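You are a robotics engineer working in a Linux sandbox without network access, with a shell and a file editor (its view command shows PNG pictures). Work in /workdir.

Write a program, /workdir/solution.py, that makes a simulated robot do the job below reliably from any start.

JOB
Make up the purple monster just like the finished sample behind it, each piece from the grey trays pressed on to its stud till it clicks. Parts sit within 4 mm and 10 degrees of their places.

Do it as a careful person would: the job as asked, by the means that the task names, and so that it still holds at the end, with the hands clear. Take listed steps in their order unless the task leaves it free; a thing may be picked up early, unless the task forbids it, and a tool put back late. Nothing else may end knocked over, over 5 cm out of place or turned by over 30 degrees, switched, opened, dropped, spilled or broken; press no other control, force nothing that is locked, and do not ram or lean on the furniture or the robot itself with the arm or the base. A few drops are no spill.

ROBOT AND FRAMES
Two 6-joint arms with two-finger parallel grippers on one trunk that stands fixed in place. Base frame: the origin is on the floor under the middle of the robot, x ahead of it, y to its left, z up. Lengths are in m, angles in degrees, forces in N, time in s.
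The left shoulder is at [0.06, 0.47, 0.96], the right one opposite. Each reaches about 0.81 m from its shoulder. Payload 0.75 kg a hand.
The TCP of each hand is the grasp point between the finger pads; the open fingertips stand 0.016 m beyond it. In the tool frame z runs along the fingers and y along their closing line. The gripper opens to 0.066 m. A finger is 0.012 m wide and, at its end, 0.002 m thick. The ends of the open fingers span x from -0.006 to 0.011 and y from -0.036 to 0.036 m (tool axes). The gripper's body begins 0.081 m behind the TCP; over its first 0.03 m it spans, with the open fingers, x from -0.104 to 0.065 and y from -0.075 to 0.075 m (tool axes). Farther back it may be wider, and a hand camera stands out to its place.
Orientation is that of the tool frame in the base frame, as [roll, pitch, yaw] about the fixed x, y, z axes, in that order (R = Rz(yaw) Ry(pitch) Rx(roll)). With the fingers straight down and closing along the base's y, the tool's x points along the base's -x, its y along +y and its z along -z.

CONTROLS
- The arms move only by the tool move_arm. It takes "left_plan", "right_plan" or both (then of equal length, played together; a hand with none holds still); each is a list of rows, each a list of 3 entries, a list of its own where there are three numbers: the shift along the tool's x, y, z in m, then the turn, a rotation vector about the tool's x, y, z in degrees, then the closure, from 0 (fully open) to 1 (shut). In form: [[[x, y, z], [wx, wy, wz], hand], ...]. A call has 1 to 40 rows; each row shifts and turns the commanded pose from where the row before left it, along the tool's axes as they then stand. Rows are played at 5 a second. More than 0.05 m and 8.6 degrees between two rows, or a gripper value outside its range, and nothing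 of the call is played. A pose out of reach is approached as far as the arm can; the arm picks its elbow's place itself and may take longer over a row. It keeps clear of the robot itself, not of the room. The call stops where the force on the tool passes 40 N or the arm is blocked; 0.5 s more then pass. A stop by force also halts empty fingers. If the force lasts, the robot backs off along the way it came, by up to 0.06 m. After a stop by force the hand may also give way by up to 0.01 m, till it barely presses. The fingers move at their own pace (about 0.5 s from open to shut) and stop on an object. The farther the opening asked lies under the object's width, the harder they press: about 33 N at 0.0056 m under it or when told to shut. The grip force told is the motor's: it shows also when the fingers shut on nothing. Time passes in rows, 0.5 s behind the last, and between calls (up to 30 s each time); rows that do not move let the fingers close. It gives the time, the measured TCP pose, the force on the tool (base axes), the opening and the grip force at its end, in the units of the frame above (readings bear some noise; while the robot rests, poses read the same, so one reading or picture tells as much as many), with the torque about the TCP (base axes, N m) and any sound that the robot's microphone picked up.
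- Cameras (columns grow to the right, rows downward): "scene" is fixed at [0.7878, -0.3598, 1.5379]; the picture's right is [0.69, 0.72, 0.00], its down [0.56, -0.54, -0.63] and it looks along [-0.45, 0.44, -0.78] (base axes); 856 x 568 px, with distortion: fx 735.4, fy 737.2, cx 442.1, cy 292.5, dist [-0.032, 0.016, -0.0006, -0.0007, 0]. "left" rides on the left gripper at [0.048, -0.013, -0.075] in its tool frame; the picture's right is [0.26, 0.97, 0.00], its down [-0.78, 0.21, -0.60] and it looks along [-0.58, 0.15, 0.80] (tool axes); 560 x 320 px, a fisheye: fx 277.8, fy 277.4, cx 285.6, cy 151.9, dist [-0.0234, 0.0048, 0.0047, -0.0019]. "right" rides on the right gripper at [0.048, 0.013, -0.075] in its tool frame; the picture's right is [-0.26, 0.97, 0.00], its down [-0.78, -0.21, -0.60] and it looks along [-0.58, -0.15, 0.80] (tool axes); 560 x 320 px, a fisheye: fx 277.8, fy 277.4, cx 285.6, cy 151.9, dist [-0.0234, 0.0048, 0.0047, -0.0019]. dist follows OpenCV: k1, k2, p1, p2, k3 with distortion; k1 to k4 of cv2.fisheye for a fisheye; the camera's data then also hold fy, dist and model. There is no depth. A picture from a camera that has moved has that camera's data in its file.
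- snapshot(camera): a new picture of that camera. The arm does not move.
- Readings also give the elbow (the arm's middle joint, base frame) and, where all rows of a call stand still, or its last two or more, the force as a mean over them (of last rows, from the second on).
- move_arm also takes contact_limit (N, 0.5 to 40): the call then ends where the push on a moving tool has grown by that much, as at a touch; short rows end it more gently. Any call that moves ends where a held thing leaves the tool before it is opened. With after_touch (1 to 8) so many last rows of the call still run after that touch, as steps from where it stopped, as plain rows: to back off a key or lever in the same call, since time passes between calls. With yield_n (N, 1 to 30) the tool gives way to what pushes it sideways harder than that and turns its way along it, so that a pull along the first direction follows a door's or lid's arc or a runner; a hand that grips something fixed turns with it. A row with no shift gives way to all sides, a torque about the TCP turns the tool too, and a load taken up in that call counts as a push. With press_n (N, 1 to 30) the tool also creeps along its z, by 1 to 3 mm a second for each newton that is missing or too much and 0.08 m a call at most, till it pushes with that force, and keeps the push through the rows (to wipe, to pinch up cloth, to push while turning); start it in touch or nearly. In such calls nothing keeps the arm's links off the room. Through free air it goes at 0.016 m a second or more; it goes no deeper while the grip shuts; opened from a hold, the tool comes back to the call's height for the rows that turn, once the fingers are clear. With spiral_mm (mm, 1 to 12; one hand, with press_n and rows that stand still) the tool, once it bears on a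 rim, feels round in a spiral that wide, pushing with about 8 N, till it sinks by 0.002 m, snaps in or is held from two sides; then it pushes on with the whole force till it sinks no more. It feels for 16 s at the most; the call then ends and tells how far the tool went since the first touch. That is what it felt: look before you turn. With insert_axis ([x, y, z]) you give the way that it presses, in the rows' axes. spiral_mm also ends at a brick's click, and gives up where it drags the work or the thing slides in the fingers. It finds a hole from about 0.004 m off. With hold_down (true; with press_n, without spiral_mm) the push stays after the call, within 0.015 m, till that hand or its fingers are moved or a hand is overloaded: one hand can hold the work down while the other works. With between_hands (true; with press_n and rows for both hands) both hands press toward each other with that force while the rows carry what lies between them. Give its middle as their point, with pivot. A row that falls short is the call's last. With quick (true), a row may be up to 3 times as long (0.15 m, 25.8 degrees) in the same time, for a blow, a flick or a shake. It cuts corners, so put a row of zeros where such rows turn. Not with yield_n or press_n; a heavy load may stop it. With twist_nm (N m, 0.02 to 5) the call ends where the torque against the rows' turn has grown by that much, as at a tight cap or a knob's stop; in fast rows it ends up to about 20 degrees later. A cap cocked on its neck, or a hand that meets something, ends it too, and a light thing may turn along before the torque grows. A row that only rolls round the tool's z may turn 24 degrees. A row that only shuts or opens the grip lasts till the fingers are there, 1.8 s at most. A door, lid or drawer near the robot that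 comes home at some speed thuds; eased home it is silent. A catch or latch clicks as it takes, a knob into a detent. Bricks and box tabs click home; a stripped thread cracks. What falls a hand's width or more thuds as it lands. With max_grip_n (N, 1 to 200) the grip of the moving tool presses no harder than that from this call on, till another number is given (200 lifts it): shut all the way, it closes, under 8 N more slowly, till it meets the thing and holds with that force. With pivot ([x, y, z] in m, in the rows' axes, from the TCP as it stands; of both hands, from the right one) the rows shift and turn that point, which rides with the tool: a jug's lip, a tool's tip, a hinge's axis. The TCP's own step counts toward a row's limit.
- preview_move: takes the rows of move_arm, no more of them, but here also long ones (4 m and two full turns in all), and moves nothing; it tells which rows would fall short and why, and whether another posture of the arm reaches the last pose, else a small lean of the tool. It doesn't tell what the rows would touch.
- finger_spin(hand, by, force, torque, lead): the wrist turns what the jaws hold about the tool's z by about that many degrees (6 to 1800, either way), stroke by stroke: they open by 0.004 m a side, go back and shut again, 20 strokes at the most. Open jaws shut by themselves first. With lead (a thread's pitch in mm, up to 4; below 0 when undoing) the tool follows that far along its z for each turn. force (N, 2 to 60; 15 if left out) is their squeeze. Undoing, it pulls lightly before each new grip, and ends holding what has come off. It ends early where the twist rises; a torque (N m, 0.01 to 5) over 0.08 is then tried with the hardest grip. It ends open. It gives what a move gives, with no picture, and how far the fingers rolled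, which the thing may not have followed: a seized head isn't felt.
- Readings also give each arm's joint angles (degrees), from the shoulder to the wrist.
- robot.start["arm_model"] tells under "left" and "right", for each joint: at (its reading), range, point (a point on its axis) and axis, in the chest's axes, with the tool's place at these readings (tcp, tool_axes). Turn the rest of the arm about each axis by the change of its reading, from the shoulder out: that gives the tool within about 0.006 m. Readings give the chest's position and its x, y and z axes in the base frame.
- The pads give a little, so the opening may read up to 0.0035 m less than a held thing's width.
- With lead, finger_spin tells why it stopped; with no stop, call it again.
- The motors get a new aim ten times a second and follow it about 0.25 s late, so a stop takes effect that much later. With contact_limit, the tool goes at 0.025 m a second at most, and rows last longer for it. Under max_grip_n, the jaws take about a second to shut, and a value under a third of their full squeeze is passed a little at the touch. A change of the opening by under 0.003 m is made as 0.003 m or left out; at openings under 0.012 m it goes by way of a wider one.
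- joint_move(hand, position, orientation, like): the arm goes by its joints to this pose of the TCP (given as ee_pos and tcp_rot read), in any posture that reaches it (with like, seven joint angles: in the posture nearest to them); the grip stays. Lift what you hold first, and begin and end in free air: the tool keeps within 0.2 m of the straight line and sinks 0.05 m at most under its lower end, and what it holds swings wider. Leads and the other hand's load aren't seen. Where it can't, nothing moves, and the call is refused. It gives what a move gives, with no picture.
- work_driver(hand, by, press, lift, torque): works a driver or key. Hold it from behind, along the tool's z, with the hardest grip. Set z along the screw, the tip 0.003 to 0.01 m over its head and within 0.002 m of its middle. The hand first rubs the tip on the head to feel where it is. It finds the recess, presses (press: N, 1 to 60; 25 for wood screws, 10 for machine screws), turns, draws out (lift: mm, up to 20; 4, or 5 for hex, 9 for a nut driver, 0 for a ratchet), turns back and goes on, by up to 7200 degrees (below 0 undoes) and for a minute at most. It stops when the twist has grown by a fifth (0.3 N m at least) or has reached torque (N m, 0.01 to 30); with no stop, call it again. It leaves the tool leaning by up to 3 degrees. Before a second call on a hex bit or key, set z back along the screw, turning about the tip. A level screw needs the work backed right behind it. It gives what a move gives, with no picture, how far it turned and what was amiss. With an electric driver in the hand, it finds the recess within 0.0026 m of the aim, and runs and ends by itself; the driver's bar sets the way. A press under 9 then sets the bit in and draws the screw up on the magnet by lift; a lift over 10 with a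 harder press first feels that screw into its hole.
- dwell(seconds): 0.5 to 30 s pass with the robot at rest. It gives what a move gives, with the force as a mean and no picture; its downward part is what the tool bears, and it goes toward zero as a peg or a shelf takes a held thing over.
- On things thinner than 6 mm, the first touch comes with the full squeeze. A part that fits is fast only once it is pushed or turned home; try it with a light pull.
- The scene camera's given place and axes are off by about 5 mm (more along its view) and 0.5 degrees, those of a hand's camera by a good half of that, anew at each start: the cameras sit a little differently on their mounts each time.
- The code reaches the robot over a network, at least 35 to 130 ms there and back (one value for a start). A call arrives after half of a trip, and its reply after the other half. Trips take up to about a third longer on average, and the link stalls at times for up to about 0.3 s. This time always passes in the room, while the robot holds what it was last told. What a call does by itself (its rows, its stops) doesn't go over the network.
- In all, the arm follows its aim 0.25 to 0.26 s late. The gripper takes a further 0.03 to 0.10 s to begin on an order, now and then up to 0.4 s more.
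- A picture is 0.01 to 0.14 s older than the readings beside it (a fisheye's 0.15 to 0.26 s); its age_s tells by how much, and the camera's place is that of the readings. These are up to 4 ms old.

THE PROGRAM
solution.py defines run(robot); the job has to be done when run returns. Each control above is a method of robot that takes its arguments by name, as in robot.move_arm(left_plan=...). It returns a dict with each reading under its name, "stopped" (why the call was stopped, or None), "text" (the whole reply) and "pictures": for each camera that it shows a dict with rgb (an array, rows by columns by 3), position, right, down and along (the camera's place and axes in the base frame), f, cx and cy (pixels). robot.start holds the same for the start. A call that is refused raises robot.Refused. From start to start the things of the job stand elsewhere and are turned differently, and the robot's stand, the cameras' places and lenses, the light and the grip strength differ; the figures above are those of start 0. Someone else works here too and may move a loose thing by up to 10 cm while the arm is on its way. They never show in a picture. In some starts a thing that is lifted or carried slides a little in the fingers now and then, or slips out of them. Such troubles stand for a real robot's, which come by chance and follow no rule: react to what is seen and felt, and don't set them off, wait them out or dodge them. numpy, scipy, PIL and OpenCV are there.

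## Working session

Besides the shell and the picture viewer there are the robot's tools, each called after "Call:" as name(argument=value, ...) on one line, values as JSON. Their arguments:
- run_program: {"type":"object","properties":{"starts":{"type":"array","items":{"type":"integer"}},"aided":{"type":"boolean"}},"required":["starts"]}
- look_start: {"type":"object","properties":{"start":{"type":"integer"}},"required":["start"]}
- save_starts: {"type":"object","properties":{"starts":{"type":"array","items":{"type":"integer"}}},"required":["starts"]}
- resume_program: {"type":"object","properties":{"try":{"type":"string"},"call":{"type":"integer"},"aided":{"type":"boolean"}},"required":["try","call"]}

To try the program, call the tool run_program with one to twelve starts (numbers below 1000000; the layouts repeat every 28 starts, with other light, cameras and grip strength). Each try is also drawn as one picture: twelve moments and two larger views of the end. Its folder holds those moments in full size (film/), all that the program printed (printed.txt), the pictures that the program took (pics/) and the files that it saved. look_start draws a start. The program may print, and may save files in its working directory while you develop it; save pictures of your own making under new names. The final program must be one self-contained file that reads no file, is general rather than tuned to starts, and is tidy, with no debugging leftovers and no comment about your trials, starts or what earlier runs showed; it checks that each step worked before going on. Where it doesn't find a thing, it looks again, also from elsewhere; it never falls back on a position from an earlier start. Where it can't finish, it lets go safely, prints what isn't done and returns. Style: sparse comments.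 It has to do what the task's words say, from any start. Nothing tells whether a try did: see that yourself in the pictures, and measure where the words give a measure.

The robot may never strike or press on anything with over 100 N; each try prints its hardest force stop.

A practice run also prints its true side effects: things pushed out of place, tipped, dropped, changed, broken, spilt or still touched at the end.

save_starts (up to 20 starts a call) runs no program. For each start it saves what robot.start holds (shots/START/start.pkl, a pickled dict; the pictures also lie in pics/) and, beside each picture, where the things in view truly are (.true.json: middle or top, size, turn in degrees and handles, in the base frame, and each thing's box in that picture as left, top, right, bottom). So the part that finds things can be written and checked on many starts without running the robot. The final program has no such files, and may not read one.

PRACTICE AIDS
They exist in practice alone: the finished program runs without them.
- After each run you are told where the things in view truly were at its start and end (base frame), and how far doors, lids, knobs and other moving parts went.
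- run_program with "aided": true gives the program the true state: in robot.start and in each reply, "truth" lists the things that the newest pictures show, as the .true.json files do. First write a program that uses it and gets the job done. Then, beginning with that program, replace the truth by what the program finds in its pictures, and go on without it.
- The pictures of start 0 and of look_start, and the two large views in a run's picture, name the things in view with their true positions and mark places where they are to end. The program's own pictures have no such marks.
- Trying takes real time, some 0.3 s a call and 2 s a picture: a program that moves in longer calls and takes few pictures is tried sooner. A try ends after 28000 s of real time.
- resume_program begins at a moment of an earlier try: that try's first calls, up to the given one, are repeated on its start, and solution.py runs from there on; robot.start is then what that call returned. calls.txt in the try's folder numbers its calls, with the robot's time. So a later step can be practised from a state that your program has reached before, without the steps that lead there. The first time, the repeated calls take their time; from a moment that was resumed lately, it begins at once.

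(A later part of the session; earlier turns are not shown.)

```bash
cd /workdir && ls runs | tail -20 && diff solution.py old/solution_055.py && echo same && wc -l src/*.py && cat src/h_plan.py
```

```text
052_start149
052_start150
053_start141
053_start145
054_start141
054_start145
054_start147
055_start151
055_start152
055_start153
055_start154
055_start155
055_start156
055_start157
055_start158
055_start159
055_start160
055_start161
055_start169
rep
same
   284 src/a_geometry.py
   153 src/b_vision.py
   110 src/c_belief.py
   253 src/d_arm.py
   226 src/e_things.py
   261 src/f_sight.py
   179 src/g_world.py
   428 src/h_plan.py
   423 src/i_job.py
  2317 total


# ---------------------------------------------------------------- planning

NO_WAY = np.inf, None
TILTS = np.array([0, 10, 20, -15, 30, 37, -30, 45, 52, -45]) * DEG
TIP_CORNER = FINGERTIP[1]
PIN_OPENING = 0.025
SHOVE_OPENING = 0.008


def backed(T, distance):
    """The pose drawn back between straight up and along the fingers."""
    return shifted(T, distance * unit(EZ - T[:3, 2]))


def before_stud(T, axis):
    return backed(shifted(T, 0.02 * axis), 0.05 - 0.025 * abs(axis[2]))


def pins_behind(stud, leeway=0.03):
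    """The pins of the face that lie well behind a stud of the body's side, near its axis."""
    _, aside, along = apply(inverse(stud), FACE_PINS).T
    return FACE_PINS[(np.abs(aside) < leeway) & (along < -0.045)]


def over(value, limit, scale):
    return (max(value - limit, 0) / scale) ** 2


def strain(q):
    _, _, elbow, forearm, pitch, roll = np.degrees(q)
    return over(45, elbow, 18) + over(abs(forearm), 0, 90) + over(25, pitch, 15) + (roll / 170) ** 4


def slant(T):
    return over(np.arccos(np.clip(-T[2, 2], -1, 1)), 0, 25 * DEG) * (2 if T[2, 0] > 0 else 1)


def crowding(gap, wanted=8 * MM):
    return over(wanted, gap, 3 * MM) if gap > -2 * MM else np.inf


def cheapest(costs, points, count, spacing=0.022):
    """The indices of the cheapest points that do not lie close together."""
    costs, chosen = np.array(costs), []
    while len(chosen) < count and np.isfinite(costs).any():
        chosen.append(costs.argmin())
        costs[norm(points - points[chosen[-1]]) < spacing] = np.inf
    return chosen


class Room:
    """What one arm has to keep clear of, with its fingers open so far and its load."""

    def __init__(self, arm, width, *balls, load=None):
        self.arm, self.balls, self.load = arm, np.concatenate(balls), load
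        fingers = [(solid, offset, 0 if solid.colours else 4 * MM) for solid, offset in hand_parts(width)]
        self.parts = fingers + [(solid, np.zeros(3), 5 * MM) for solid in HOUSING]

    def clearance(self, q):
        T, links = self.arm.posture(q)
        balls = moved(inverse(T), self.balls)
        gaps = [gap_between(links, self.balls[self.balls[:, 2] + self.balls[:, 3] > links[:, 2].min() - 0.09])]
        for solid, offset, margin in self.parts:
            gaps.append((solid.outside(balls[:, :3] - offset) - balls[:, 3]).min(initial=1.0) - margin)
            gaps.append(apply(T, solid.points + offset)[:, 2].min() - TABLE_Z + 6 * MM - 3 * margin)
        if self.load is not None:
            gaps.append(gap_between(self.load, balls))
        return min(gaps)

    def cost(self, poses, wanted=8 * MM):
        worst = 0
        for T in poses:
            q = self.arm.solve(T)
            if q is None:
                return np.inf
            worst = max(worst, strain(q) + crowding(self.clearance(q), wanted))
        return worst

    def choose(self, options, bound=np.inf, wanted=8 * MM):
        """The cheapest of options (cost so far, poses that the hand passes, what to return)."""
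        best = bound, None
        for cost, poses, label in sorted(options, key=first_item):
            if cost + 0.03 >= best[0]:
                break
            cost += self.cost(poses, wanted)
            if cost < best[0]:
                best = cost, label
        return NO_WAY if best[1] is None else best


class Planner(World):
    """Chooses views, grasps, places and ways."""

    def way_to(self, arm, goal, width):
        """Readings along a free way to a pose."""
        load = moved(arm.load.T, arm.load.balls) if arm.load else None
        room = Room(arm, width, self.obstacles(), arm.other.balls(arm.other.q, arm.other.width), load=load)
        start, end = arm.world, arm.reach(goal)
        wanted = min(0.015, room.clearance(arm.q), room.clearance(end)) - 1 * MM
        best = min(wanted, 0) - 3 * MM, None
        for pull, height in product((0, 0.05, 0.12, 0.2), (0, 0.09, 0.13, 0.19, 0.28)):
            vias = [shifted(T, EZ * max(TABLE_Z + height - T[2, 3], 0) - pull * level(heading(T[:3, 3] - arm.shoulder)))
                    for T in (start, goal)]
            stops = [arm.q] + [arm.solve(T, 5 * DEG) for T in vias] + [end]
            if any(q is None for q in stops):
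                continue
            path = []
            for a, b in zip(stops, stops[1:]):
                count = int(np.max(np.abs(b - a) / DEG / [2.5, 3, 4, 6, 6, 7]) + 0.9)
                path += list(np.linspace(a, b, count + 1)[1:]) + [b]
            gap = 1.0
            for q in path:
                gap = min(gap, room.clearance(q))
                if gap <= best[0]:
                    break
            else:
                best = gap, path
            if best[0] >= wanted:
                break
        if best[1] is None:
            raise Trouble(f'no free way for the {arm.side} arm')
        return best[1]

    def viewpoint(self, arm, point, distance, askew, incline):
        lens = arm.camera.T[:3, 3]
        line = unit(np.array([-0.25 if arm.load else -0.35, -6 * lens[1], 0.93]))
        options = []
        for tilt, spin in product(range(0, 61, 10), range(-150, 151, 15)):
            R = lean(heading(point - arm.shoulder) + spin * DEG, tilt * DEG)
            T = pose(R, point - R @ (lens + distance * line))
            options.append((((tilt - incline) / 30) ** 2 + ((spin - askew) / 25) ** 2, [T], T))
        return Room(arm, FULL_WIDTH, self.obstacles()).choose(options, wanted=0.025)[1]

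    def grasps(self, arm, piece, T, *ignored, makeshift=False):
        """For each way in which the piece at T can sit in the hand: cost, direction and tilt of the best grasp."""
        room = Room(arm, piece.width + 12 * MM, self.obstacles(piece, *ignored))
        if abs(T[2, 2]) < 0.97:
            groups = heading(T[:3, 2]) + np.array([[0], [np.pi]])
        elif piece.cross is None:
            groups = [heading(T[:3, 3] - arm.shoulder) + wrap(np.arange(18) * 20 * DEG)]
        else:
            groups = heading(T[:3, 3] - arm.shoulder) + wrap(np.arange(-3, 21).reshape(4, 6).T * 15 * DEG)
        found = []
        for tilt, directions, knack in product(TILTS, groups, piece.makeshifts() if makeshift else [(0, 0)]):
            poses = [piece.grasp(T, direction, tilt, *knack) for direction in directions]
            bias = 0.1 * np.abs(directions - directions[0]) + sum(np.cos(directions - d) ** 2 for d in piece.misses)
            cost, direction = room.choose([(slant(G) + more, (G, backed(G, 0.06)), d)
                                           for more, d, G in zip(bias, directions, poses)])
            if direction is not None:
                found.append((cost + abs(knack[0]), direction, tilt, *knack))
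        return sorted(found)

    def placing(self, arm, piece, held, rest=None, bound=np.inf):
        """The best pose of the hand to bring a held piece on to its stud, or to rest at a pose."""
        if rest is None:
            target, balls = self.body.world @ piece.stud, [moved(self.body.world, self.body.core)]
            balls += [self.obstacles(self.body, piece)] + [moved(p.world, p.balls) for p in self.pieces if p.fixed]
            if abs(held[1, 2]) > 0.2 or (not piece.on_top and (arm is self.right or held[0, 2] > 0)):
                return NO_WAY
        else:
            target, balls = rest, [self.obstacles(piece)]
        axis, options = target[:3, 2], []
        first = aligned(lean(heading(target[:3, 3] - arm.shoulder), 0), held[:3, 2], axis)
        if abs(axis[2]) < 0.9:
            first = turn(axis * swing(axis, first[:, 2], -EZ)) @ first
        crossed = rest is None and piece.cross is not None
        if crossed:
            first = turn(axis * piece.twist(first @ held[:3, :3], target)) @ first
        for k, spin in enumerate(wrap(np.arange(24) * 15 * DEG)):
            R = turn(axis * spin) @ first
            T = pose(R, target[:3, 3] - R @ held[:3, 3])
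            if R[2, 2] < -0.5 and abs(R[2, 1]) < 0.3:
                cost = slant(T) + 0.1 * abs(spin) + 15 * (crossed and k % 6 > 0)
                options.append((cost, (T, before_stud(T, axis * (rest is None))), T))
        cost, T = Room(arm, piece.width + 8 * MM, *balls).choose(options, bound)
        if T is not None and rest is None and not piece.on_top and slant(T) > 0.1:
            cost += 2 * slant(T) + over(self.holding(piece, self.body.world, (T, before_stud(T, axis)))[0], 4, 2)
        return (cost, T) if cost < bound else NO_WAY

    def carry(self, arm, piece, T, grasps, rest=None, bound=np.inf):
        """The cheapest of these grasps for taking the piece from T to its stud, or to rest."""
        best = bound, None
        for cost, *grasp in grasps:
            if cost < best[0]:
                cost += self.placing(arm, piece, inverse(piece.grasp(T, *grasp)) @ T, rest, best[0] - cost)[0]
                best = min(best, (cost, grasp), key=first_item)
        return NO_WAY if best[1] is None else best

    def free_spots(self, arm, piece):
        """A few free places for a piece that both this arm and the left one reach, with their costs."""
        X = corners(range(150, 700, 15), range(-450, 750, 15), [1000 * TRAY_Z])
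        X = X[self.field.outside(X) < -0.03]
        X[:, 2] = self.ground(X)
        balls = self.obstacles(piece)
        gaps = (cdist(X + 0.01 * EZ, balls[:, :3]) - balls[:, 3]).min(1) - piece.anchor[2]
        costs = np.array([over(0.035, gap, 0.012) + 1.5 * (x[2] < TRAY_Z) + 2 * norm(x - piece.middle)
                          + sum(over(norm((x - a.shoulder)[:2]), 0.53, 0.06) for a in (arm, self.left))
                          for x, gap in zip(X, gaps)])
        costs += 30 * sum(norm(X - used) < 0.025 for used in piece.stopovers)
        return [(costs[k] / 3, X[k]) for k in cheapest(np.where(gaps > 0.012, costs, np.inf), X, 4)]

    def rests(self, arm, piece):
        """Poses to set a piece down in, with their costs: as it goes on, else turned half way there, else anyhow."""
        lying = [(0 if not piece.on_top else 12, R) for R in piece.tilted(90, 8)]
        postures = [(0, np.eye(3))] + lying if piece.on_top else lying
        if piece is arm.load:
            postures += [(60, R @ DOWN @ piece.T[:3, :3]) for R in headings(4)]
        return sorted(((cost + more, piece.resting(R, X)) for cost, X in self.free_spots(arm, piece)
                       for more, R in postures), key=first_item)

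    def stopover(self, arm, piece, bring, bound=np.inf):
        """The best rest from which the left hand goes on; bring(rest, bound) gives a cost and a way to get there."""
        best = bound, None
        for cost, rest in self.rests(arm, piece):
            more, way = bring(rest, best[0] - cost)
            if way is not None:
                grasps = self.grasps(self.left, piece, rest)
                if grasps:
                    fetch = grasps[0][0]
                else:
                    fetch = 40 + min([40] + [grasp[0] for grasp in self.grasps(self.left, piece, rest, self.body)])
                cost += more + min(self.carry(self.left, piece, rest, grasps)[0], fetch + 15 * (1 + (arm is self.left)))
                best = min(best, (cost, way), key=first_item)
        return NO_WAY if best[1] is None else best

    def route(self, piece, makeshift=False):
        """Which hand takes the piece and how, and whether it can put it straight on; None if neither can."""
        T = piece.world
        grasps = {arm: self.grasps(arm, piece, T, makeshift=makeshift) for arm in self.arms}
        routes = [(*self.carry(arm, piece, T, grasps[arm]), arm, True) for arm in self.arms]
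        for arm in self.arms:
            bound = min(route[0] for route in routes) - 2.5
            if bound > 0 and grasps[arm]:
                cost, grasp = self.stopover(arm, piece, partial(self.carry, arm, piece, T, grasps[arm]), bound)
                routes.append((cost + 2.5, grasp, arm, False))
        _, grasp, arm, direct = min(routes, key=first_item)
        if grasp is not None:
            return arm, grasp, direct
        self.unfence(piece, 0.07)
        return None if makeshift else self.route(piece, True)

    def slides(self, piece):
        """Free ways to slide a piece or one of its neighbours: the cost, which piece and its shift."""
        own, found = moved(piece.world, piece.balls), []
        for other in self.pieces:
            balls, standing, axis = moved(other.world, other.balls), self.obstacles(other), other.world[:3, 2]
            if not other.parent and not other.lost and gap_between(balls, own) < 0.02:
                for angle, far in product(np.arange(12) * 30 * DEG, (0.02, 0.035, 0.05)):
                    shift = far * level(heading(axis) + angle)
                    gaps = [gap_between(moved(pose(p=part), balls), standing) for part in np.linspace(0, shift, 7)]
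                    if min(gaps) > min(gaps[0], 0) - 1.5 * MM:
                        astray = over(self.field.outside(other.middle + shift), -0.02, 0.015)
                        found.append((20 * far + 3 * abs(np.sin(angle)) * norm(axis[:2]) + astray, other, shift))
        return sorted(found, key=first_item)

    def pushing(self, arm, piece, shift):
        """How a hand best slides a piece along with its fingertips: the cost, and its first and last pose."""
        skin, way, options = apply(piece.world, piece.skin), unit(shift), []
        X = piece.middle - way * (((piece.middle - skin) @ way).max() + 0.018)
        room = Room(arm, SHOVE_OPENING, self.obstacles())
        for spin, tilt in product((0, 180, 90, -90), TILTS):
            A = pinch(X, skin[:, 2].min() + 3.5 * MM, heading(way) + spin * DEG, tilt)
            B = shifted(A, shift + 9 * MM * way)
            cost = room.cost([A, backed(A, 0.04)], 4 * MM) + slant(A) + (spin % 180 > 0)
            options.append((cost, (between(A, B, 0.5), B, backed(B, 0.045)), (A, B)))
        return Room(arm, SHOVE_OPENING, self.obstacles(piece)).choose(options, wanted=4 * MM)

    def freeing(self, piece):
        """The best push to free a hemmed-in piece: the arm, the piece that it pushes and the hand's two poses."""
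        best = NO_WAY
        for cost, other, shift in self.slides(piece):
            if cost + 1 >= best[0]:
                break
            before, other.T = other.T, shifted(other.T, shift)
            cost += min([np.inf] + [grasp[0] for arm in self.arms for grasp in self.grasps(arm, piece, piece.world)])
            other.T = before
            for arm in self.arms:
                if cost < best[0]:
                    more, poses = self.pushing(arm, other, shift)
                    best = min(best, (cost + more, (arm, other, poses)), key=first_item)
        if best[1] is None:
            raise Trouble(f'no hand can take the {piece.name}')
        return best[1]

    def holding(self, piece, W, left_poses, bound=np.inf):
        """How the right hand best holds the body at W by a pin while the left pushes a piece on: cost and pose."""
        arm, options = self.right, []
        balls = [self.left.balls(q, piece.width + 8 * MM) for q in map(self.left.solve, left_poses) if q is not None]
        for pin in pins_behind(piece.stud, 0.05 if piece.awkward else 0.03):
            X, aside = apply(W, pin + 2.6 * MM * EZ), apply(inverse(piece.stud), pin)[1]
            overhang = over(self.field.outside(X), 0, 0.008)
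            for tilt, spin in product((30, 38, 45, 52, 58), (0, -20, 20)):
                R = lean(heading(X - arm.shoulder) + spin * DEG, tilt * DEG)
                T = pose(R, X - R @ TIP_CORNER)
                if overhang < 5 and norm(apply(T, -0.2 * EZ) - arm.shoulder) < 0.6:
                    cost = overhang + (aside / 0.03) ** 2 + over(tilt, 30, 20) + (spin / 50) ** 2
                    options.append((cost, (T, backed(T, 0.04)), T))
        balls = np.concatenate(balls + [self.obstacles(self.body), self.outline(W, self.body.core)])
        balls = balls[(balls[:, :3] - W[:3, 3]) @ unit(W[:3, 3] - arm.shoulder) < 0.1]
        return Room(arm, PIN_OPENING, balls).choose(options, bound)

    def outline(self, W, balls):
        """These spheres of the body and those of the pieces on it, were it to lie at W."""
        return moved(W, np.concatenate([balls] + [moved(p.stud, p.balls) for p in self.pieces if p.fixed]))

    def hindrance(self, piece):
        """A function that tells how much the body at a pose would be in the way of picking a piece up."""
        def cost(W):
            balls = self.outline(W, self.body.balls)
            return min([more + crowding(Room(arm, piece.width + 12 * MM, balls).clearance(q)) - least
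                        for more, arm, q in ways] + [20 if ways else 0])

        arms = [] if not piece.known else [self.left] if piece.stopovers else self.arms
        ways = [(more, arm, arm.solve(piece.grasp(piece.world, *grasp))) for arm in arms
                for more, *grasp in self.grasps(arm, piece, piece.world, self.body)[:4]]
        least = min(map(first_item, ways), default=0)
        return cost

    def station_cost(self, pieces, hindrances, W, bound=np.inf):
        """How well two hands can fetch these pieces and put them on with the body at W."""
        room = Room(self.left, pieces[0].width + 8 * MM, self.obstacles(self.body), self.outline(W, self.body.core))
        worst, fetching = 0, max(hindrance(W) for hindrance in hindrances)
        bound -= fetching
        for piece in pieces:
            S = W @ piece.stud
            T = piece.grasp(S, heading(S[:3, 2]), 0)
            poses = T, before_stud(T, S[:3, 2])
            cost = room.cost(poses)
            if max(cost, worst) < bound:
                cost += self.holding(piece, W, poses, bound - cost)[0]
            worst = max(worst, cost)
        return worst + fetching

    def station(self, pieces):
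        """Where the body should lie for these pieces of one side; None if it lies well enough."""
        def rough_cost(W):
            side = abs(wrap(heading(W[:3, :3] @ axis) - 90 * DEG))
            stretch = norm((apply(W, holds) - self.right.shoulder)[:, :2]).max()
            return (crowding(gap_between(moved(W, balls), standing), 0.01) + over(side, 15 * DEG, 30 * DEG)
                    + over(self.field.outside(W[:3, 3]), -0.055, 0.01)
                    + over(stretch, 0.65, 0.06) + over(stretch, 0.745, 0.01))

        now, axis, standing = self.body.world, pieces[0].stud[:3, 2], self.obstacles(self.body)
        holds = [min(pins_behind(piece.stud), key=axis.dot) for piece in pieces]
        coming = [moved(p.stud @ pose(p=gap * EZ), p.balls) for p in pieces for gap in (0, 0.012)]
        balls = self.outline(pose(), np.concatenate([self.body.balls] + coming))
        places = corners(range(200, 650, 10), range(-200, 600, 10), [1000 * TABLE_Z])
        places = places[(self.field.outside(places) < -0.03) & np.all([t.beyond(places) > 0.06 for t in self.trays], 0)]
        options = []
        for facing in range(30, 151, 15):
            poses = [pose(turn(EZ * (facing * DEG - heading(axis))), X) for X in places]
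            costs = [rough_cost(W) + 3 * norm(W[:3, 3] - now[:3, 3]) for W in poses]
            chosen = cheapest(costs, places, 40, 1 * MM) if pieces[0].awkward else cheapest(costs, places, 5)
            options += [(costs[k], poses[k]) for k in chosen]
        work = partial(self.station_cost, pieces, [self.hindrance(piece) for piece in pieces])
        best = rough_cost(now) - 2.5 + (work(now) if rough_cost(now) < 32 else np.inf), None
        for cost, W in sorted(options, key=first_item):
            if cost + 1 < best[0] and np.any(np.greater(apart(W, now), (8 * MM, 6 * DEG))):
                farther = shifted(W, 5 * MM * level(heading(W[:3, 3] - self.right.shoulder)))
                best = min(best, (cost + work(farther, best[0] - cost), W), key=first_item)
        if best[0] < np.inf:
            return best[1]
        if len(pieces) == 1:
            if pieces[0].awkward:
                raise Trouble('there is no room to work on the body')
            pieces[0].awkward = True
        return self.station(pieces[:1])

    def berth(self, piece):
        """Where the body should lie to free a piece that it hems in; None if it lies well enough."""
        def cost(W):
            return (hindrance(W) + min(crowding(gap_between(moved(W, balls), standing)), 20)
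                    + over(self.field.outside(W[:3, 3]), -0.055, 0.015) + 40 * norm(W[:3, 3] - now[:3, 3]))

        now, hindrance = self.body.world, self.hindrance(piece)
        if hindrance(now) < 15:
            return None
        balls, standing = self.outline(pose(), self.body.balls), self.obstacles(self.body)
        best = min((shifted(now, far * R[:, 0]) for far in (0.02, 0.035, 0.05) for R in headings(16)), key=cost)
        return best if cost(best) + 8 < cost(now) else None

    def track(self, goal):
        """Poses of the body along the freest way to a goal: it slides to a place, turns there and slides on."""
        def line(a, b):
            return list(np.linspace(a, b, int(np.max(np.abs(b - a) / [0.01, 0.01, 5 * DEG])) + 2)[1:])

        def cost(path):
            gaps = [gap_between(moved(W, balls), standing) for W in path]
            return sum(0.03 + 0.1 * over(6 * MM, gap, 2.5 * MM) + over(-2 * MM, gap, 1 * MM) for gap in gaps)

        now, standing, balls = self.body.world, self.obstacles(self.body), self.outline(pose(), self.body.balls)
        first = heading(now[:3, 0])
        spin = wrap(heading(goal[:3, 0]) - first)
        X = goal[:3, 3] + corners(range(-60, 61, 10), range(-100, 101, 10), [20])
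        X = X[self.field.outside(X) < -0.035]
        roomy = X[np.argsort(norm(X - goal[:3, 3]) / 8 - (cdist(X, standing[:, :3]) - standing[:, 3]).min(1))[:3]]
        paths = []
        for last in (first + spin, first + spin - np.sign(spin) * 2 * np.pi):
            a, b = np.r_[now[:2, 3], first], np.r_[goal[:2, 3], last]
            for via in [now[:2, 3], goal[:2, 3], *roomy[:, :2]]:
                c, d = np.r_[via, first], np.r_[via, last]
                paths += [line(a, c) + line(c, d) + line(d, b), line(a, c) + line(c, b)]
        return min(([pose(turn(EZ * yaw), [x, y, TABLE_Z]) for x, y, yaw in path] for path in paths), key=cost)

    def handle(self, path, pin):
        """How the left hand best takes the body by a pin, in the body's frame, and how far it gets along a path."""
        arm, now = self.left, self.body.world
        room, best = Room(arm, PIN_OPENING, self.obstacles(self.body)), (np.inf, None, 0)
        on_body = Room(arm, PIN_OPENING, self.obstacles(self.body), self.outline(now, np.zeros((0, 4))))
        for tilt, direction in product((0, 12, 24), np.arange(18) * 20):
            R, tip = lean(direction * DEG, tilt * DEG), TIP_CORNER - EX * (4.5 - tilt / 8) * MM
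            held = pose(R, pin + 1.5 * MM * EZ - R @ tip)
            cost, done = on_body.cost([now @ held, backed(now @ held, 0.035)]), 0
            q = arm.solve(now @ held)
            for k in [*range(0, len(path) - 1, 3), len(path) - 1] if cost + tilt / 12 < best[0] else []:
                T = path[k] @ held
                more, before, q = room.cost([T]), q, arm.solve(T)
                if more > 12 or np.abs(q - before).max() > 1 or arm.solve(backed(T, 0.045)) is None:
                    break
                cost, done = max(cost, more), k + 1
            cost += tilt / 12 + (8 + 20 * (1 - done / len(path))) * (done < len(path))
            if done and cost < best[0]:
                best = cost, held, done
        if best[1] is None:
            raise Trouble('the body cannot be taken hold of')
        return best[1:]
```

```bash
cd /workdir && cat src/i_job.py
```

```text
# ---------------------------------------------------------------- the job

# Each push aims the socket this far from home (mm) and leans on it with this force (N).
PUSHES = (3, 0), (1, 3), (0, 6), (0, 9), (0, 12), (0, 15), (0, 18), (0, 22), (0, 26), (0, 30), (0, 35)
# Where the socket is aimed in turn, along the line of sight and across it (mm).
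AIMS = (0, 0), (0, 0), (1.8, 0), (-1.8, 0), (0, 1.8), (0, -1.8)
HOLD_FORCE = 18
PIN_WIDTHS = 3 * MM, 8 * MM
TIME_ALLOWED = 9000


class Job(Planner):
    def travel(self, arm, goal, opening=None):
        if not arm.in_step:
            arm.jump(arm.q)
        opening = None if arm.load else opening
        path = self.way_to(arm, goal, max(arm.width, opening or 0))
        arm.follow(path, opening)
        if np.abs(arm.q - path[-1]).max() > 2.5 * DEG:
            arm.jump(path[-1])

    def park(self, arm):
        if not arm.parked:
            x = self.field.centre[0] - 0.07 if self.field else 0.26
            self.travel(arm, pose(DOWN, [x, 0.58 if arm is self.left else -0.45, 0.94 if self.field else 1.02]))
            arm.parked = True

    def view(self, point, distance, askew=None, arms=None, incline=0):
        """Looks at a point from a distance, with the handiest camera; gives the arm and its picture, if any."""
        for arm in arms or sorted(self.arms, key=lambda arm: (bool(arm.load), norm(point - arm.shoulder))):
            ahead = -np.degrees(heading(point - arm.shoulder))
            T = self.viewpoint(arm, point, distance, ahead if askew is None else askew, incline)
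            if T is not None:
                self.park(arm.other)
                self.travel(arm, T, FULL_WIDTH)
                return arm, self.look(arm)
        return None, None

    def scan(self, things, centre, reach, distance, offsets):
        """Looks around a point till these things are found, or the views are used up."""
        for offset in offsets:
            if any(thing.lost for thing in things):
                point = np.r_[centre[:2] + offset, TABLE_Z + 0.01]
                arm, view = self.view(point, distance)
                for thing in things:
                    if view and thing.lost:
                        self.spot(arm, view, thing, point, reach)

    def survey(self):
        """Finds the body, the sample and the trays, and learns how the arms and their cameras truly stand."""
        left, body = self.left, self.body
        self.park(self.right)
        for x, y in product((0.28, 0.2), (0.22, 0.1, 0.34, -0.02, 0.46)):
            T = pose(DOWN, [x, y, 1.1])
            if (body.lost or self.sample.lost) and left.solve(T) is not None:
                self.travel(left, T, FULL_WIDTH)
                view = self.look(left)
                if not body.lost or self.spot(left, view, body, np.array([x + 0.17, y, TABLE_Z]), 0.3):
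                    if self.sample.lost and self.spot(left, view, self.sample, body.middle + 0.16 * EX, 0.17):
                        self.read_sample(left, view)
        if body.lost or self.sample.lost:
            raise Trouble('the body or the sample was not found')
        views = {left: ((0.28, -45), (0.22, 0), (0.28, 45)), self.right: ((0.3, 0), (0.21, 15))}
        loose = sorted(self.pieces, key=lambda piece: piece.kind == 'big eye')
        for arm, tray, side in zip(self.arms, self.trays, (1, -1)):
            for distance, askew in views[arm]:
                self.view(body.middle, distance, askew, [arm])
            for offset in (0.32, 0.22, 0.42, 0.52):
                if tray.lost:
                    self.scan([tray], body.middle + [-0.04, side * offset, 0], 0.2, 0.42, [(0, 0)])
            if tray.lost:
                raise Trouble('a tray was not found')
            self.scan(loose, tray.middle, 0.15, 0.34, [(0, 0)])
        for tray in self.trays[::-1]:
            self.scan(loose, tray.middle, 0.17, 0.3, [(0, 0.06), (0, -0.06)])
        self.fence()

    def find(self, thing):
        """Looks for a missing thing where it last was, then around there, then all over the table."""
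        around = [(0, 0)] + [0.11 * level(a)[:2] for a in np.arange(6) * 60 * DEG]
        distance = 0.24 if isinstance(thing, Piece) else 0.36
        if thing.known:
            self.scan([thing], thing.middle, 0.15, distance, around)
        everywhere = [(x, y) for x in (0, 0.13, -0.08) for y in np.arange(-0.48, 0.5, 0.16)]
        self.scan([thing], self.field.centre, 0.17, distance + 0.06, everywhere)
        if not thing.lost:
            return
        thing.false_places = []
        if not isinstance(thing, Piece) or thing.strayed:
            thing.known = thing is self.body
            raise Trouble(f'the {thing.name} was not found')
        for arm in self.arms:
            arm.faint.add(thing.colours[-1])
        thing.strayed = True
        thing.tumble()
        self.find(thing)

    def study(self, piece):
        """Views a round piece from several sides, till one of its postures stands out."""
        axes, scores = np.array(piece.postures)[:, :, 2], []
        for askew in (0, 110, -110, 55, -55):
            before = piece.middle
            arm, view = self.view(before, 0.15, askew, incline=20)
            if piece.lost or view is None:
                raise Trouble(f'the {piece.name} was lost from sight')
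            scores = scores * bool(norm(piece.middle - before) < 0.015) + [self.sight(arm, view).compare(piece)]
            total = np.sum(scores, 0)
            best = total.argmax()
            if len(scores) > 1 and total[best] - total[axes @ axes[best] < 0.8].max() > 2 * piece.width / MM:
                break
        piece.found_at(piece.turned_to(piece.postures[best]))
        self.settle(arm, view, [piece])
        lowest, ground = min(piece.skin, key=piece.world[2, :3].dot), self.ground(piece.middle)
        if piece.tumbled and apply(piece.world, lowest)[2] < ground + 4 * MM:
            piece.tie([lowest], [EZ], ground, 0.5 * MM)
        piece.studied = True

    def grip(self, arm, thing, grasp, opening, widths):
        """Comes down on a thing, looking as it goes, and shuts the fingers; grasp() gives the hand's pose."""
        self.travel(arm, backed(grasp(), 0.055 if isinstance(thing, Piece) else 0.035), opening)
        self.look(arm, thing)
        arm.move(backed(grasp(), 0.022))
        self.look(arm, thing)
        G = grasp()
        arm.move(backed(G, 0.006), step=0.01)
        if arm.arrive(G, G[:3, 3] - backed(G, 1)[:3, 3], tolerance=1.2 * MM) < 4 * MM:
            arm.play([], 0, still=3)
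            if widths[0] < arm.width < widths[1]:
                return
            arm.play([], opening, still=3)
        thing.doubt(10, 5)
        thing.tumble()
        raise Trouble(f'the fingers missed the {thing.name}')

    def take_hold(self, arm, thing, *how):
        self.park(arm.other)
        self.grip(arm, thing, *how)
        thing.hang_on(arm)
        arm.load, arm.clicked, thing.false_places = thing, False, []

    def let_go(self, arm):
        """Eases off, opens a little and draws back."""
        arm.ease()
        self.unload(arm)
        arm.play([], arm.width + 10 * MM, still=3)
        arm.wobble.loosen(spread(0.3, 0.7))
        arm.move(backed(arm.world, 0.045), step=0.012)

    def pick(self, arm, piece, grasp):
        room = Room(arm, piece.width + 20 * MM, self.obstacles(piece))
        roomy = room.clearance(arm.reach(piece.grasp(piece.world, *grasp))) > 6 * MM
        opening = piece.width + (20 if roomy else 13) * MM
        widths = piece.width + np.array([-4.5, 7 if grasp[2] else 1.5]) * MM
        piece.misses.append(grasp[0])
        self.take_hold(arm, piece, lambda: piece.grasp(piece.world, *grasp), opening, widths)
        piece.studied, piece.misses = False, []
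        piece.loosen(spread(np.array([3, 1, 3]), np.array([0.4, 2, 0.4])))
        centred = [piece.grip_point] * 2 if grasp[2] else [np.zeros(3), 2 * piece.anchor]
        piece.tie(np.array(centred), [EY, EY], 0, 0.15 * MM, arm)
        arm.move(backed(arm.world, 0.04), step=0.012)
        self.look(arm)

    def shed(self, arm, piece):
        """Lets go of a piece that sits badly in the hand, with the fingertips just over a free spot."""
        poses = [(cost, pinch(X, X[2] + 4 * MM, heading(X - arm.shoulder), 0))
                 for cost, X in self.free_spots(arm, piece)]
        T = Room(arm, piece.width + 10 * MM, self.obstacles()).choose([(cost, [T], T) for cost, T in poses])[1]
        if T is None:
            raise Trouble(f'there is no place for the {piece.name}')
        self.travel(arm, backed(T, 0.035))
        arm.move(T, step=0.01)
        self.let_go(arm)
        piece.drop()

    def set_down(self, arm, piece):
        self.park(arm.other)
        T = self.stopover(arm, piece, partial(self.placing, arm, piece, piece.T))[1]
        if T is None:
            return self.shed(arm, piece)
        rest = T @ piece.T
        self.travel(arm, backed(T, 0.035))
        self.look(arm)
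        R = aligned(T[:3, :3], piece.T[:3, 2], rest[:3, 2])
        T = pose(R, rest[:3, 3] - R @ piece.T[:3, 3])
        arm.move(shifted(T, 0.006 * EZ), step=0.01)
        arm.arrive(shifted(T, -1 * MM * EZ), -EZ, tolerance=3 * MM, tries=2)
        self.let_go(arm)
        piece.stopovers.append(piece.middle)
        self.look(arm)

    def shove(self, arm, piece, poses):
        """Slides a piece along with the fingertips, and looks where it has got to."""
        before = piece.middle
        self.park(arm.other)
        self.travel(arm, backed(poses[0], 0.04), SHOVE_OPENING)
        self.look(arm, piece)
        start, end = (shifted(T, piece.middle - before) for T in poses)
        arm.move(backed(start, 0.008), step=0.01)
        arm.arrive(start, -EZ, tolerance=1.5 * MM, tries=2)
        piece.tumble()
        piece.T, piece.lost = shifted(piece.T, (end - start)[:3, 3]), True
        arm.move(end, step=0.005)
        arm.move(backed(end, 0.045), step=0.012)
        self.view(piece.middle, 0.2)

    def present(self, piece):
        """Slides and turns the body, by a pin of its face, till it lies well for a piece and, at best, its side."""
        side = [p for p in self.pieces if p is not piece and not p.fixed and p.stud[:3, 2] @ piece.stud[:3, 2] > 0.9]
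        for tries in range(6):
            piece.awkward |= tries > 2
            goal = self.berth(piece) if piece.on_top else self.station([piece] + side)
            if goal is None:
                return
            path = self.track(goal)
            held, count = self.handle(path, piece.stud[:3, 3] if piece.on_top else min(FACE_PINS, key=norm))
            self.take_hold(self.left, self.body, lambda: self.body.world @ held, PIN_OPENING, PIN_WIDTHS)
            held = inverse(self.body.T)
            self.left.move(*[shifted(W @ held, 1 * MM * EZ) for W in path[:count]], step=0.015)
            self.let_go(self.left)
            self.look(self.left)
            if self.body.lost:
                self.find(self.body)
            elif count == len(path):
                side = []
        raise Trouble('the body does not come to lie right')

    def hold_down(self, piece, left_poses):
        """Takes the body by a pin of its face with the right hand, and presses it on the table."""
        arm, body = self.right, self.body
        T = self.holding(piece, body.world, left_poses)[1]
        if T is None:
            raise Trouble('the right hand cannot hold the body')
        held = inverse(body.world) @ T
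        self.grip(arm, body, lambda: body.world @ held, PIN_OPENING, PIN_WIDTHS)
        touch, give = arm.aim + arm.rates(arm.q, -EZ) * 2 * MM, arm.give(-EZ, TIP_CORNER)
        arm.creep([touch + give * force for force in np.linspace(0, HOLD_FORCE, 7)])
        body.doubt(2, 2)

    def push(self, arm, piece, askew):
        """Pushes harder step by step, unless the piece turns askew; tells whether it clicked home."""
        axis = (self.body.world @ piece.stud)[:3, 2]
        start, away = arm.aim, self.misfit(piece)[2]
        rate, give = arm.rates(arm.q, -axis), arm.give(-axis, piece.T[:3, 3])
        for gap, force in PUSHES:
            aim = start + rate * (away - gap * MM) + give * force
            arm.creep([(arm.aim + aim) / 2, aim])
            self.check_load(arm)
            if arm.clicked:
                return True
            if piece.kind == 'button':
                self.read_crosses(arm, arm.look())
            left = self.misfit(piece)[2]
            if (force >= 6 and left > 5.2 * MM) or left < -6 * MM or arm.force > 30 or askew():
                break
        arm.creep(np.linspace(arm.aim, start - rate * 4 * MM, 5)[1:])
        return arm.clicked

    def press_on(self, arm, piece, slack=5 * DEG):
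        """Puts a held piece on its stud; it begins anew when a button's cross would be off by more than slack."""
        def goal(gap, aim=(0, 0)):
            S = body.world @ piece.stud
            R = aligned(body.world[:3, :3] @ hand, piece.T[:3, 2], S[:3, 2])
            across = unit(np.cross(S[:3, 2], S[:3, 3] - arm.camera.world[:3, 3]))
            offset = (aim[0] * np.cross(across, S[:3, 2]) + aim[1] * across) * MM + gap * S[:3, 2]
            return pose(R, S[:3, 3] + offset - R @ piece.T[:3, 3])

        def askew():
            return abs(piece.twist((goal(0) @ piece.T)[:3, :3], body.world @ piece.stud)) > slack

        body, T = self.body, self.placing(arm, piece, piece.T)[1]
        if T is None:
            raise Trouble(f'the {piece.name} sits badly in the hand')
        hand, axis = body.world[:3, :3].T @ T[:3, :3], (body.world @ piece.stud)[:3, 2]
        self.travel(arm, before_stud(T, axis))
        self.look(arm, body)
        if not piece.on_top:
            self.hold_down(piece, (goal(0), arm.world))
        arm.move(shifted(goal(0.014), 0.004 * EZ), step=0.012)
        for aim in AIMS:
            for tries in range(4):
                self.look(arm, body)
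                if askew():
                    return self.press_on(arm, piece, 1.4 * slack)
                off = apply(arm.world, piece.T[:3, 3]) - apply(goal(0.009, aim), piece.T[:3, 3])
                if tries == 3 or (tries and norm(np.cross(off, axis)) < 0.9 * MM):
                    break
                arm.arrive(goal(0.009, aim), -axis, piece.T[:3, 3])
            clicked = self.push(arm, piece, askew)
            body.doubt(1.5, 1.5)
            if clicked:
                return self.withdraw(arm, piece)
            piece.doubt(2, 1)
        piece.tumble()
        raise Trouble(f'the {piece.name} does not go on')

    def withdraw(self, arm, piece):
        self.let_go(arm)
        if not piece.on_top:
            self.let_go(self.right)
            self.body.doubt(2, 2)
        self.look(arm)

    def recover(self):
        """Brings both hands into free air, whatever they were doing."""
        for arm in self.arms:
            with suppress(Trouble):
                arm.play([], still=2)
                self.check_load(arm)
            with suppress(Trouble):
                if arm.closure == 1 and (arm.clicked or not isinstance(arm.load, Piece)):
                    self.let_go(arm)
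                elif arm.load and not self.body.missing and norm(self.misfit(arm.load)) < 0.012:
                    arm.move(shifted(arm.world, 0.012 * (self.body.world @ arm.load.stud)[:3, 2]), step=0.004)
            with suppress(Trouble):
                if arm.world[2, 3] < TABLE_Z + 0.09:
                    arm.move(backed(arm.world, 0.04), step=0.012)

    def get_ready(self):
        """Finds the big things that have been moved and empties the hands."""
        for thing in self.trays + [self.body]:
            if thing.lost and thing.known:
                self.find(thing)
        for arm in self.arms:
            if arm.load:
                self.set_down(arm, arm.load)

    def advance(self, piece, look_again):
        """Takes a piece one stage on: on to its stud, or to where a hand can take it better."""
        self.get_ready()
        if look_again and not piece.lost:
            self.view(piece.middle, 0.2)
        if piece.lost:
            self.find(piece)
        self.unfence(piece, 0.04)
        if piece.ambiguous:
            self.study(piece)
        on_body = piece.middle[2] > TABLE_Z + BODY_TOP
        if not on_body:
            self.present(piece)
        if piece.ambiguous:
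            self.study(piece)
        for askew in (None, 60, -60):
            if piece.kind == 'button' and piece.cross is None:
                self.view(piece.middle, 0.2, askew)
        route = self.route(piece)
        if route is None:
            return self.shove(*self.freeing(piece))
        arm, grasp, direct = route
        self.pick(arm, piece, grasp)
        if direct and (piece.on_top or not on_body):
            self.press_on(arm, piece)
        else:
            self.set_down(arm, piece)

    def attempt(self, step, *arguments):
        """Runs a step and tells whether it went through; after trouble both hands are in free air."""
        try:
            step(*arguments)
        except Exception as trouble:
            print(f'Trouble: {trouble}.')
            self.recover()
            return False
        return True

    def inspect(self):
        """Looks the monster over; a piece that shows to be off its stud has to be found and put on again."""
        unseen = [piece for piece in self.pieces if piece.fixed]
        for piece in unseen:
            piece.false_places = []
        for k, askew in enumerate((0, 50, -50, 0, 30, -30)):
            self.get_ready()
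            if unseen:
                self.view(unseen[k % len(unseen)].middle if k else self.body.middle, 0.17 if k else 0.2, askew)
                unseen = [piece for piece in unseen if piece not in self.seen]
        for piece in unseen:
            if len(piece.false_places) > 1:
                piece.drop()

    def sides(self):
        """One arm's side, the horns, the other side and the legs, so that the body turns one way."""
        def rank(piece):
            x, y, _ = piece.stud[:3, 2].round()
            return {(first, 0): 0, (0, 1): 1, (-first, 0): 2, (0, -1): 3}[x, y], piece.kind == 'ear'

        first = 1 if self.body.world[1, 0] > 0 else -1
        return sorted((piece for piece in self.pieces if not piece.on_top), key=rank)

    def put_on(self, pieces):
        for _ in range(3):
            for piece in pieces:
                troubles = 0
                for _ in range(8):
                    if piece.fixed or troubles >= (4 if piece.known else 1) or self.left.time > TIME_ALLOWED:
                        break
                    troubles += not self.attempt(self.advance, piece, troubles > 0)
            if self.attempt(self.inspect) and all(piece.fixed for piece in pieces):
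                return

    def work(self):
        if any(self.attempt(self.survey) for _ in range(3)):
            self.put_on(self.sides())
            self.put_on([piece for piece in self.pieces if piece.on_top])

    def finish(self):
        """Puts down whatever is still held and takes both hands away."""
        self.recover()
        for arm in self.arms:
            for _ in range(2):
                if arm.load:
                    self.attempt(self.set_down, arm, arm.load)
            any(self.attempt(self.park, arm) for _ in range(2))


def run(robot):
    job = Job(robot)
    try:
        job.work()
    finally:
        job.finish()
    left_over = [piece.name for piece in job.pieces if not piece.fixed]
    print('Not done: ' + ', '.join(left_over) if left_over else 'All pieces are on.')
```

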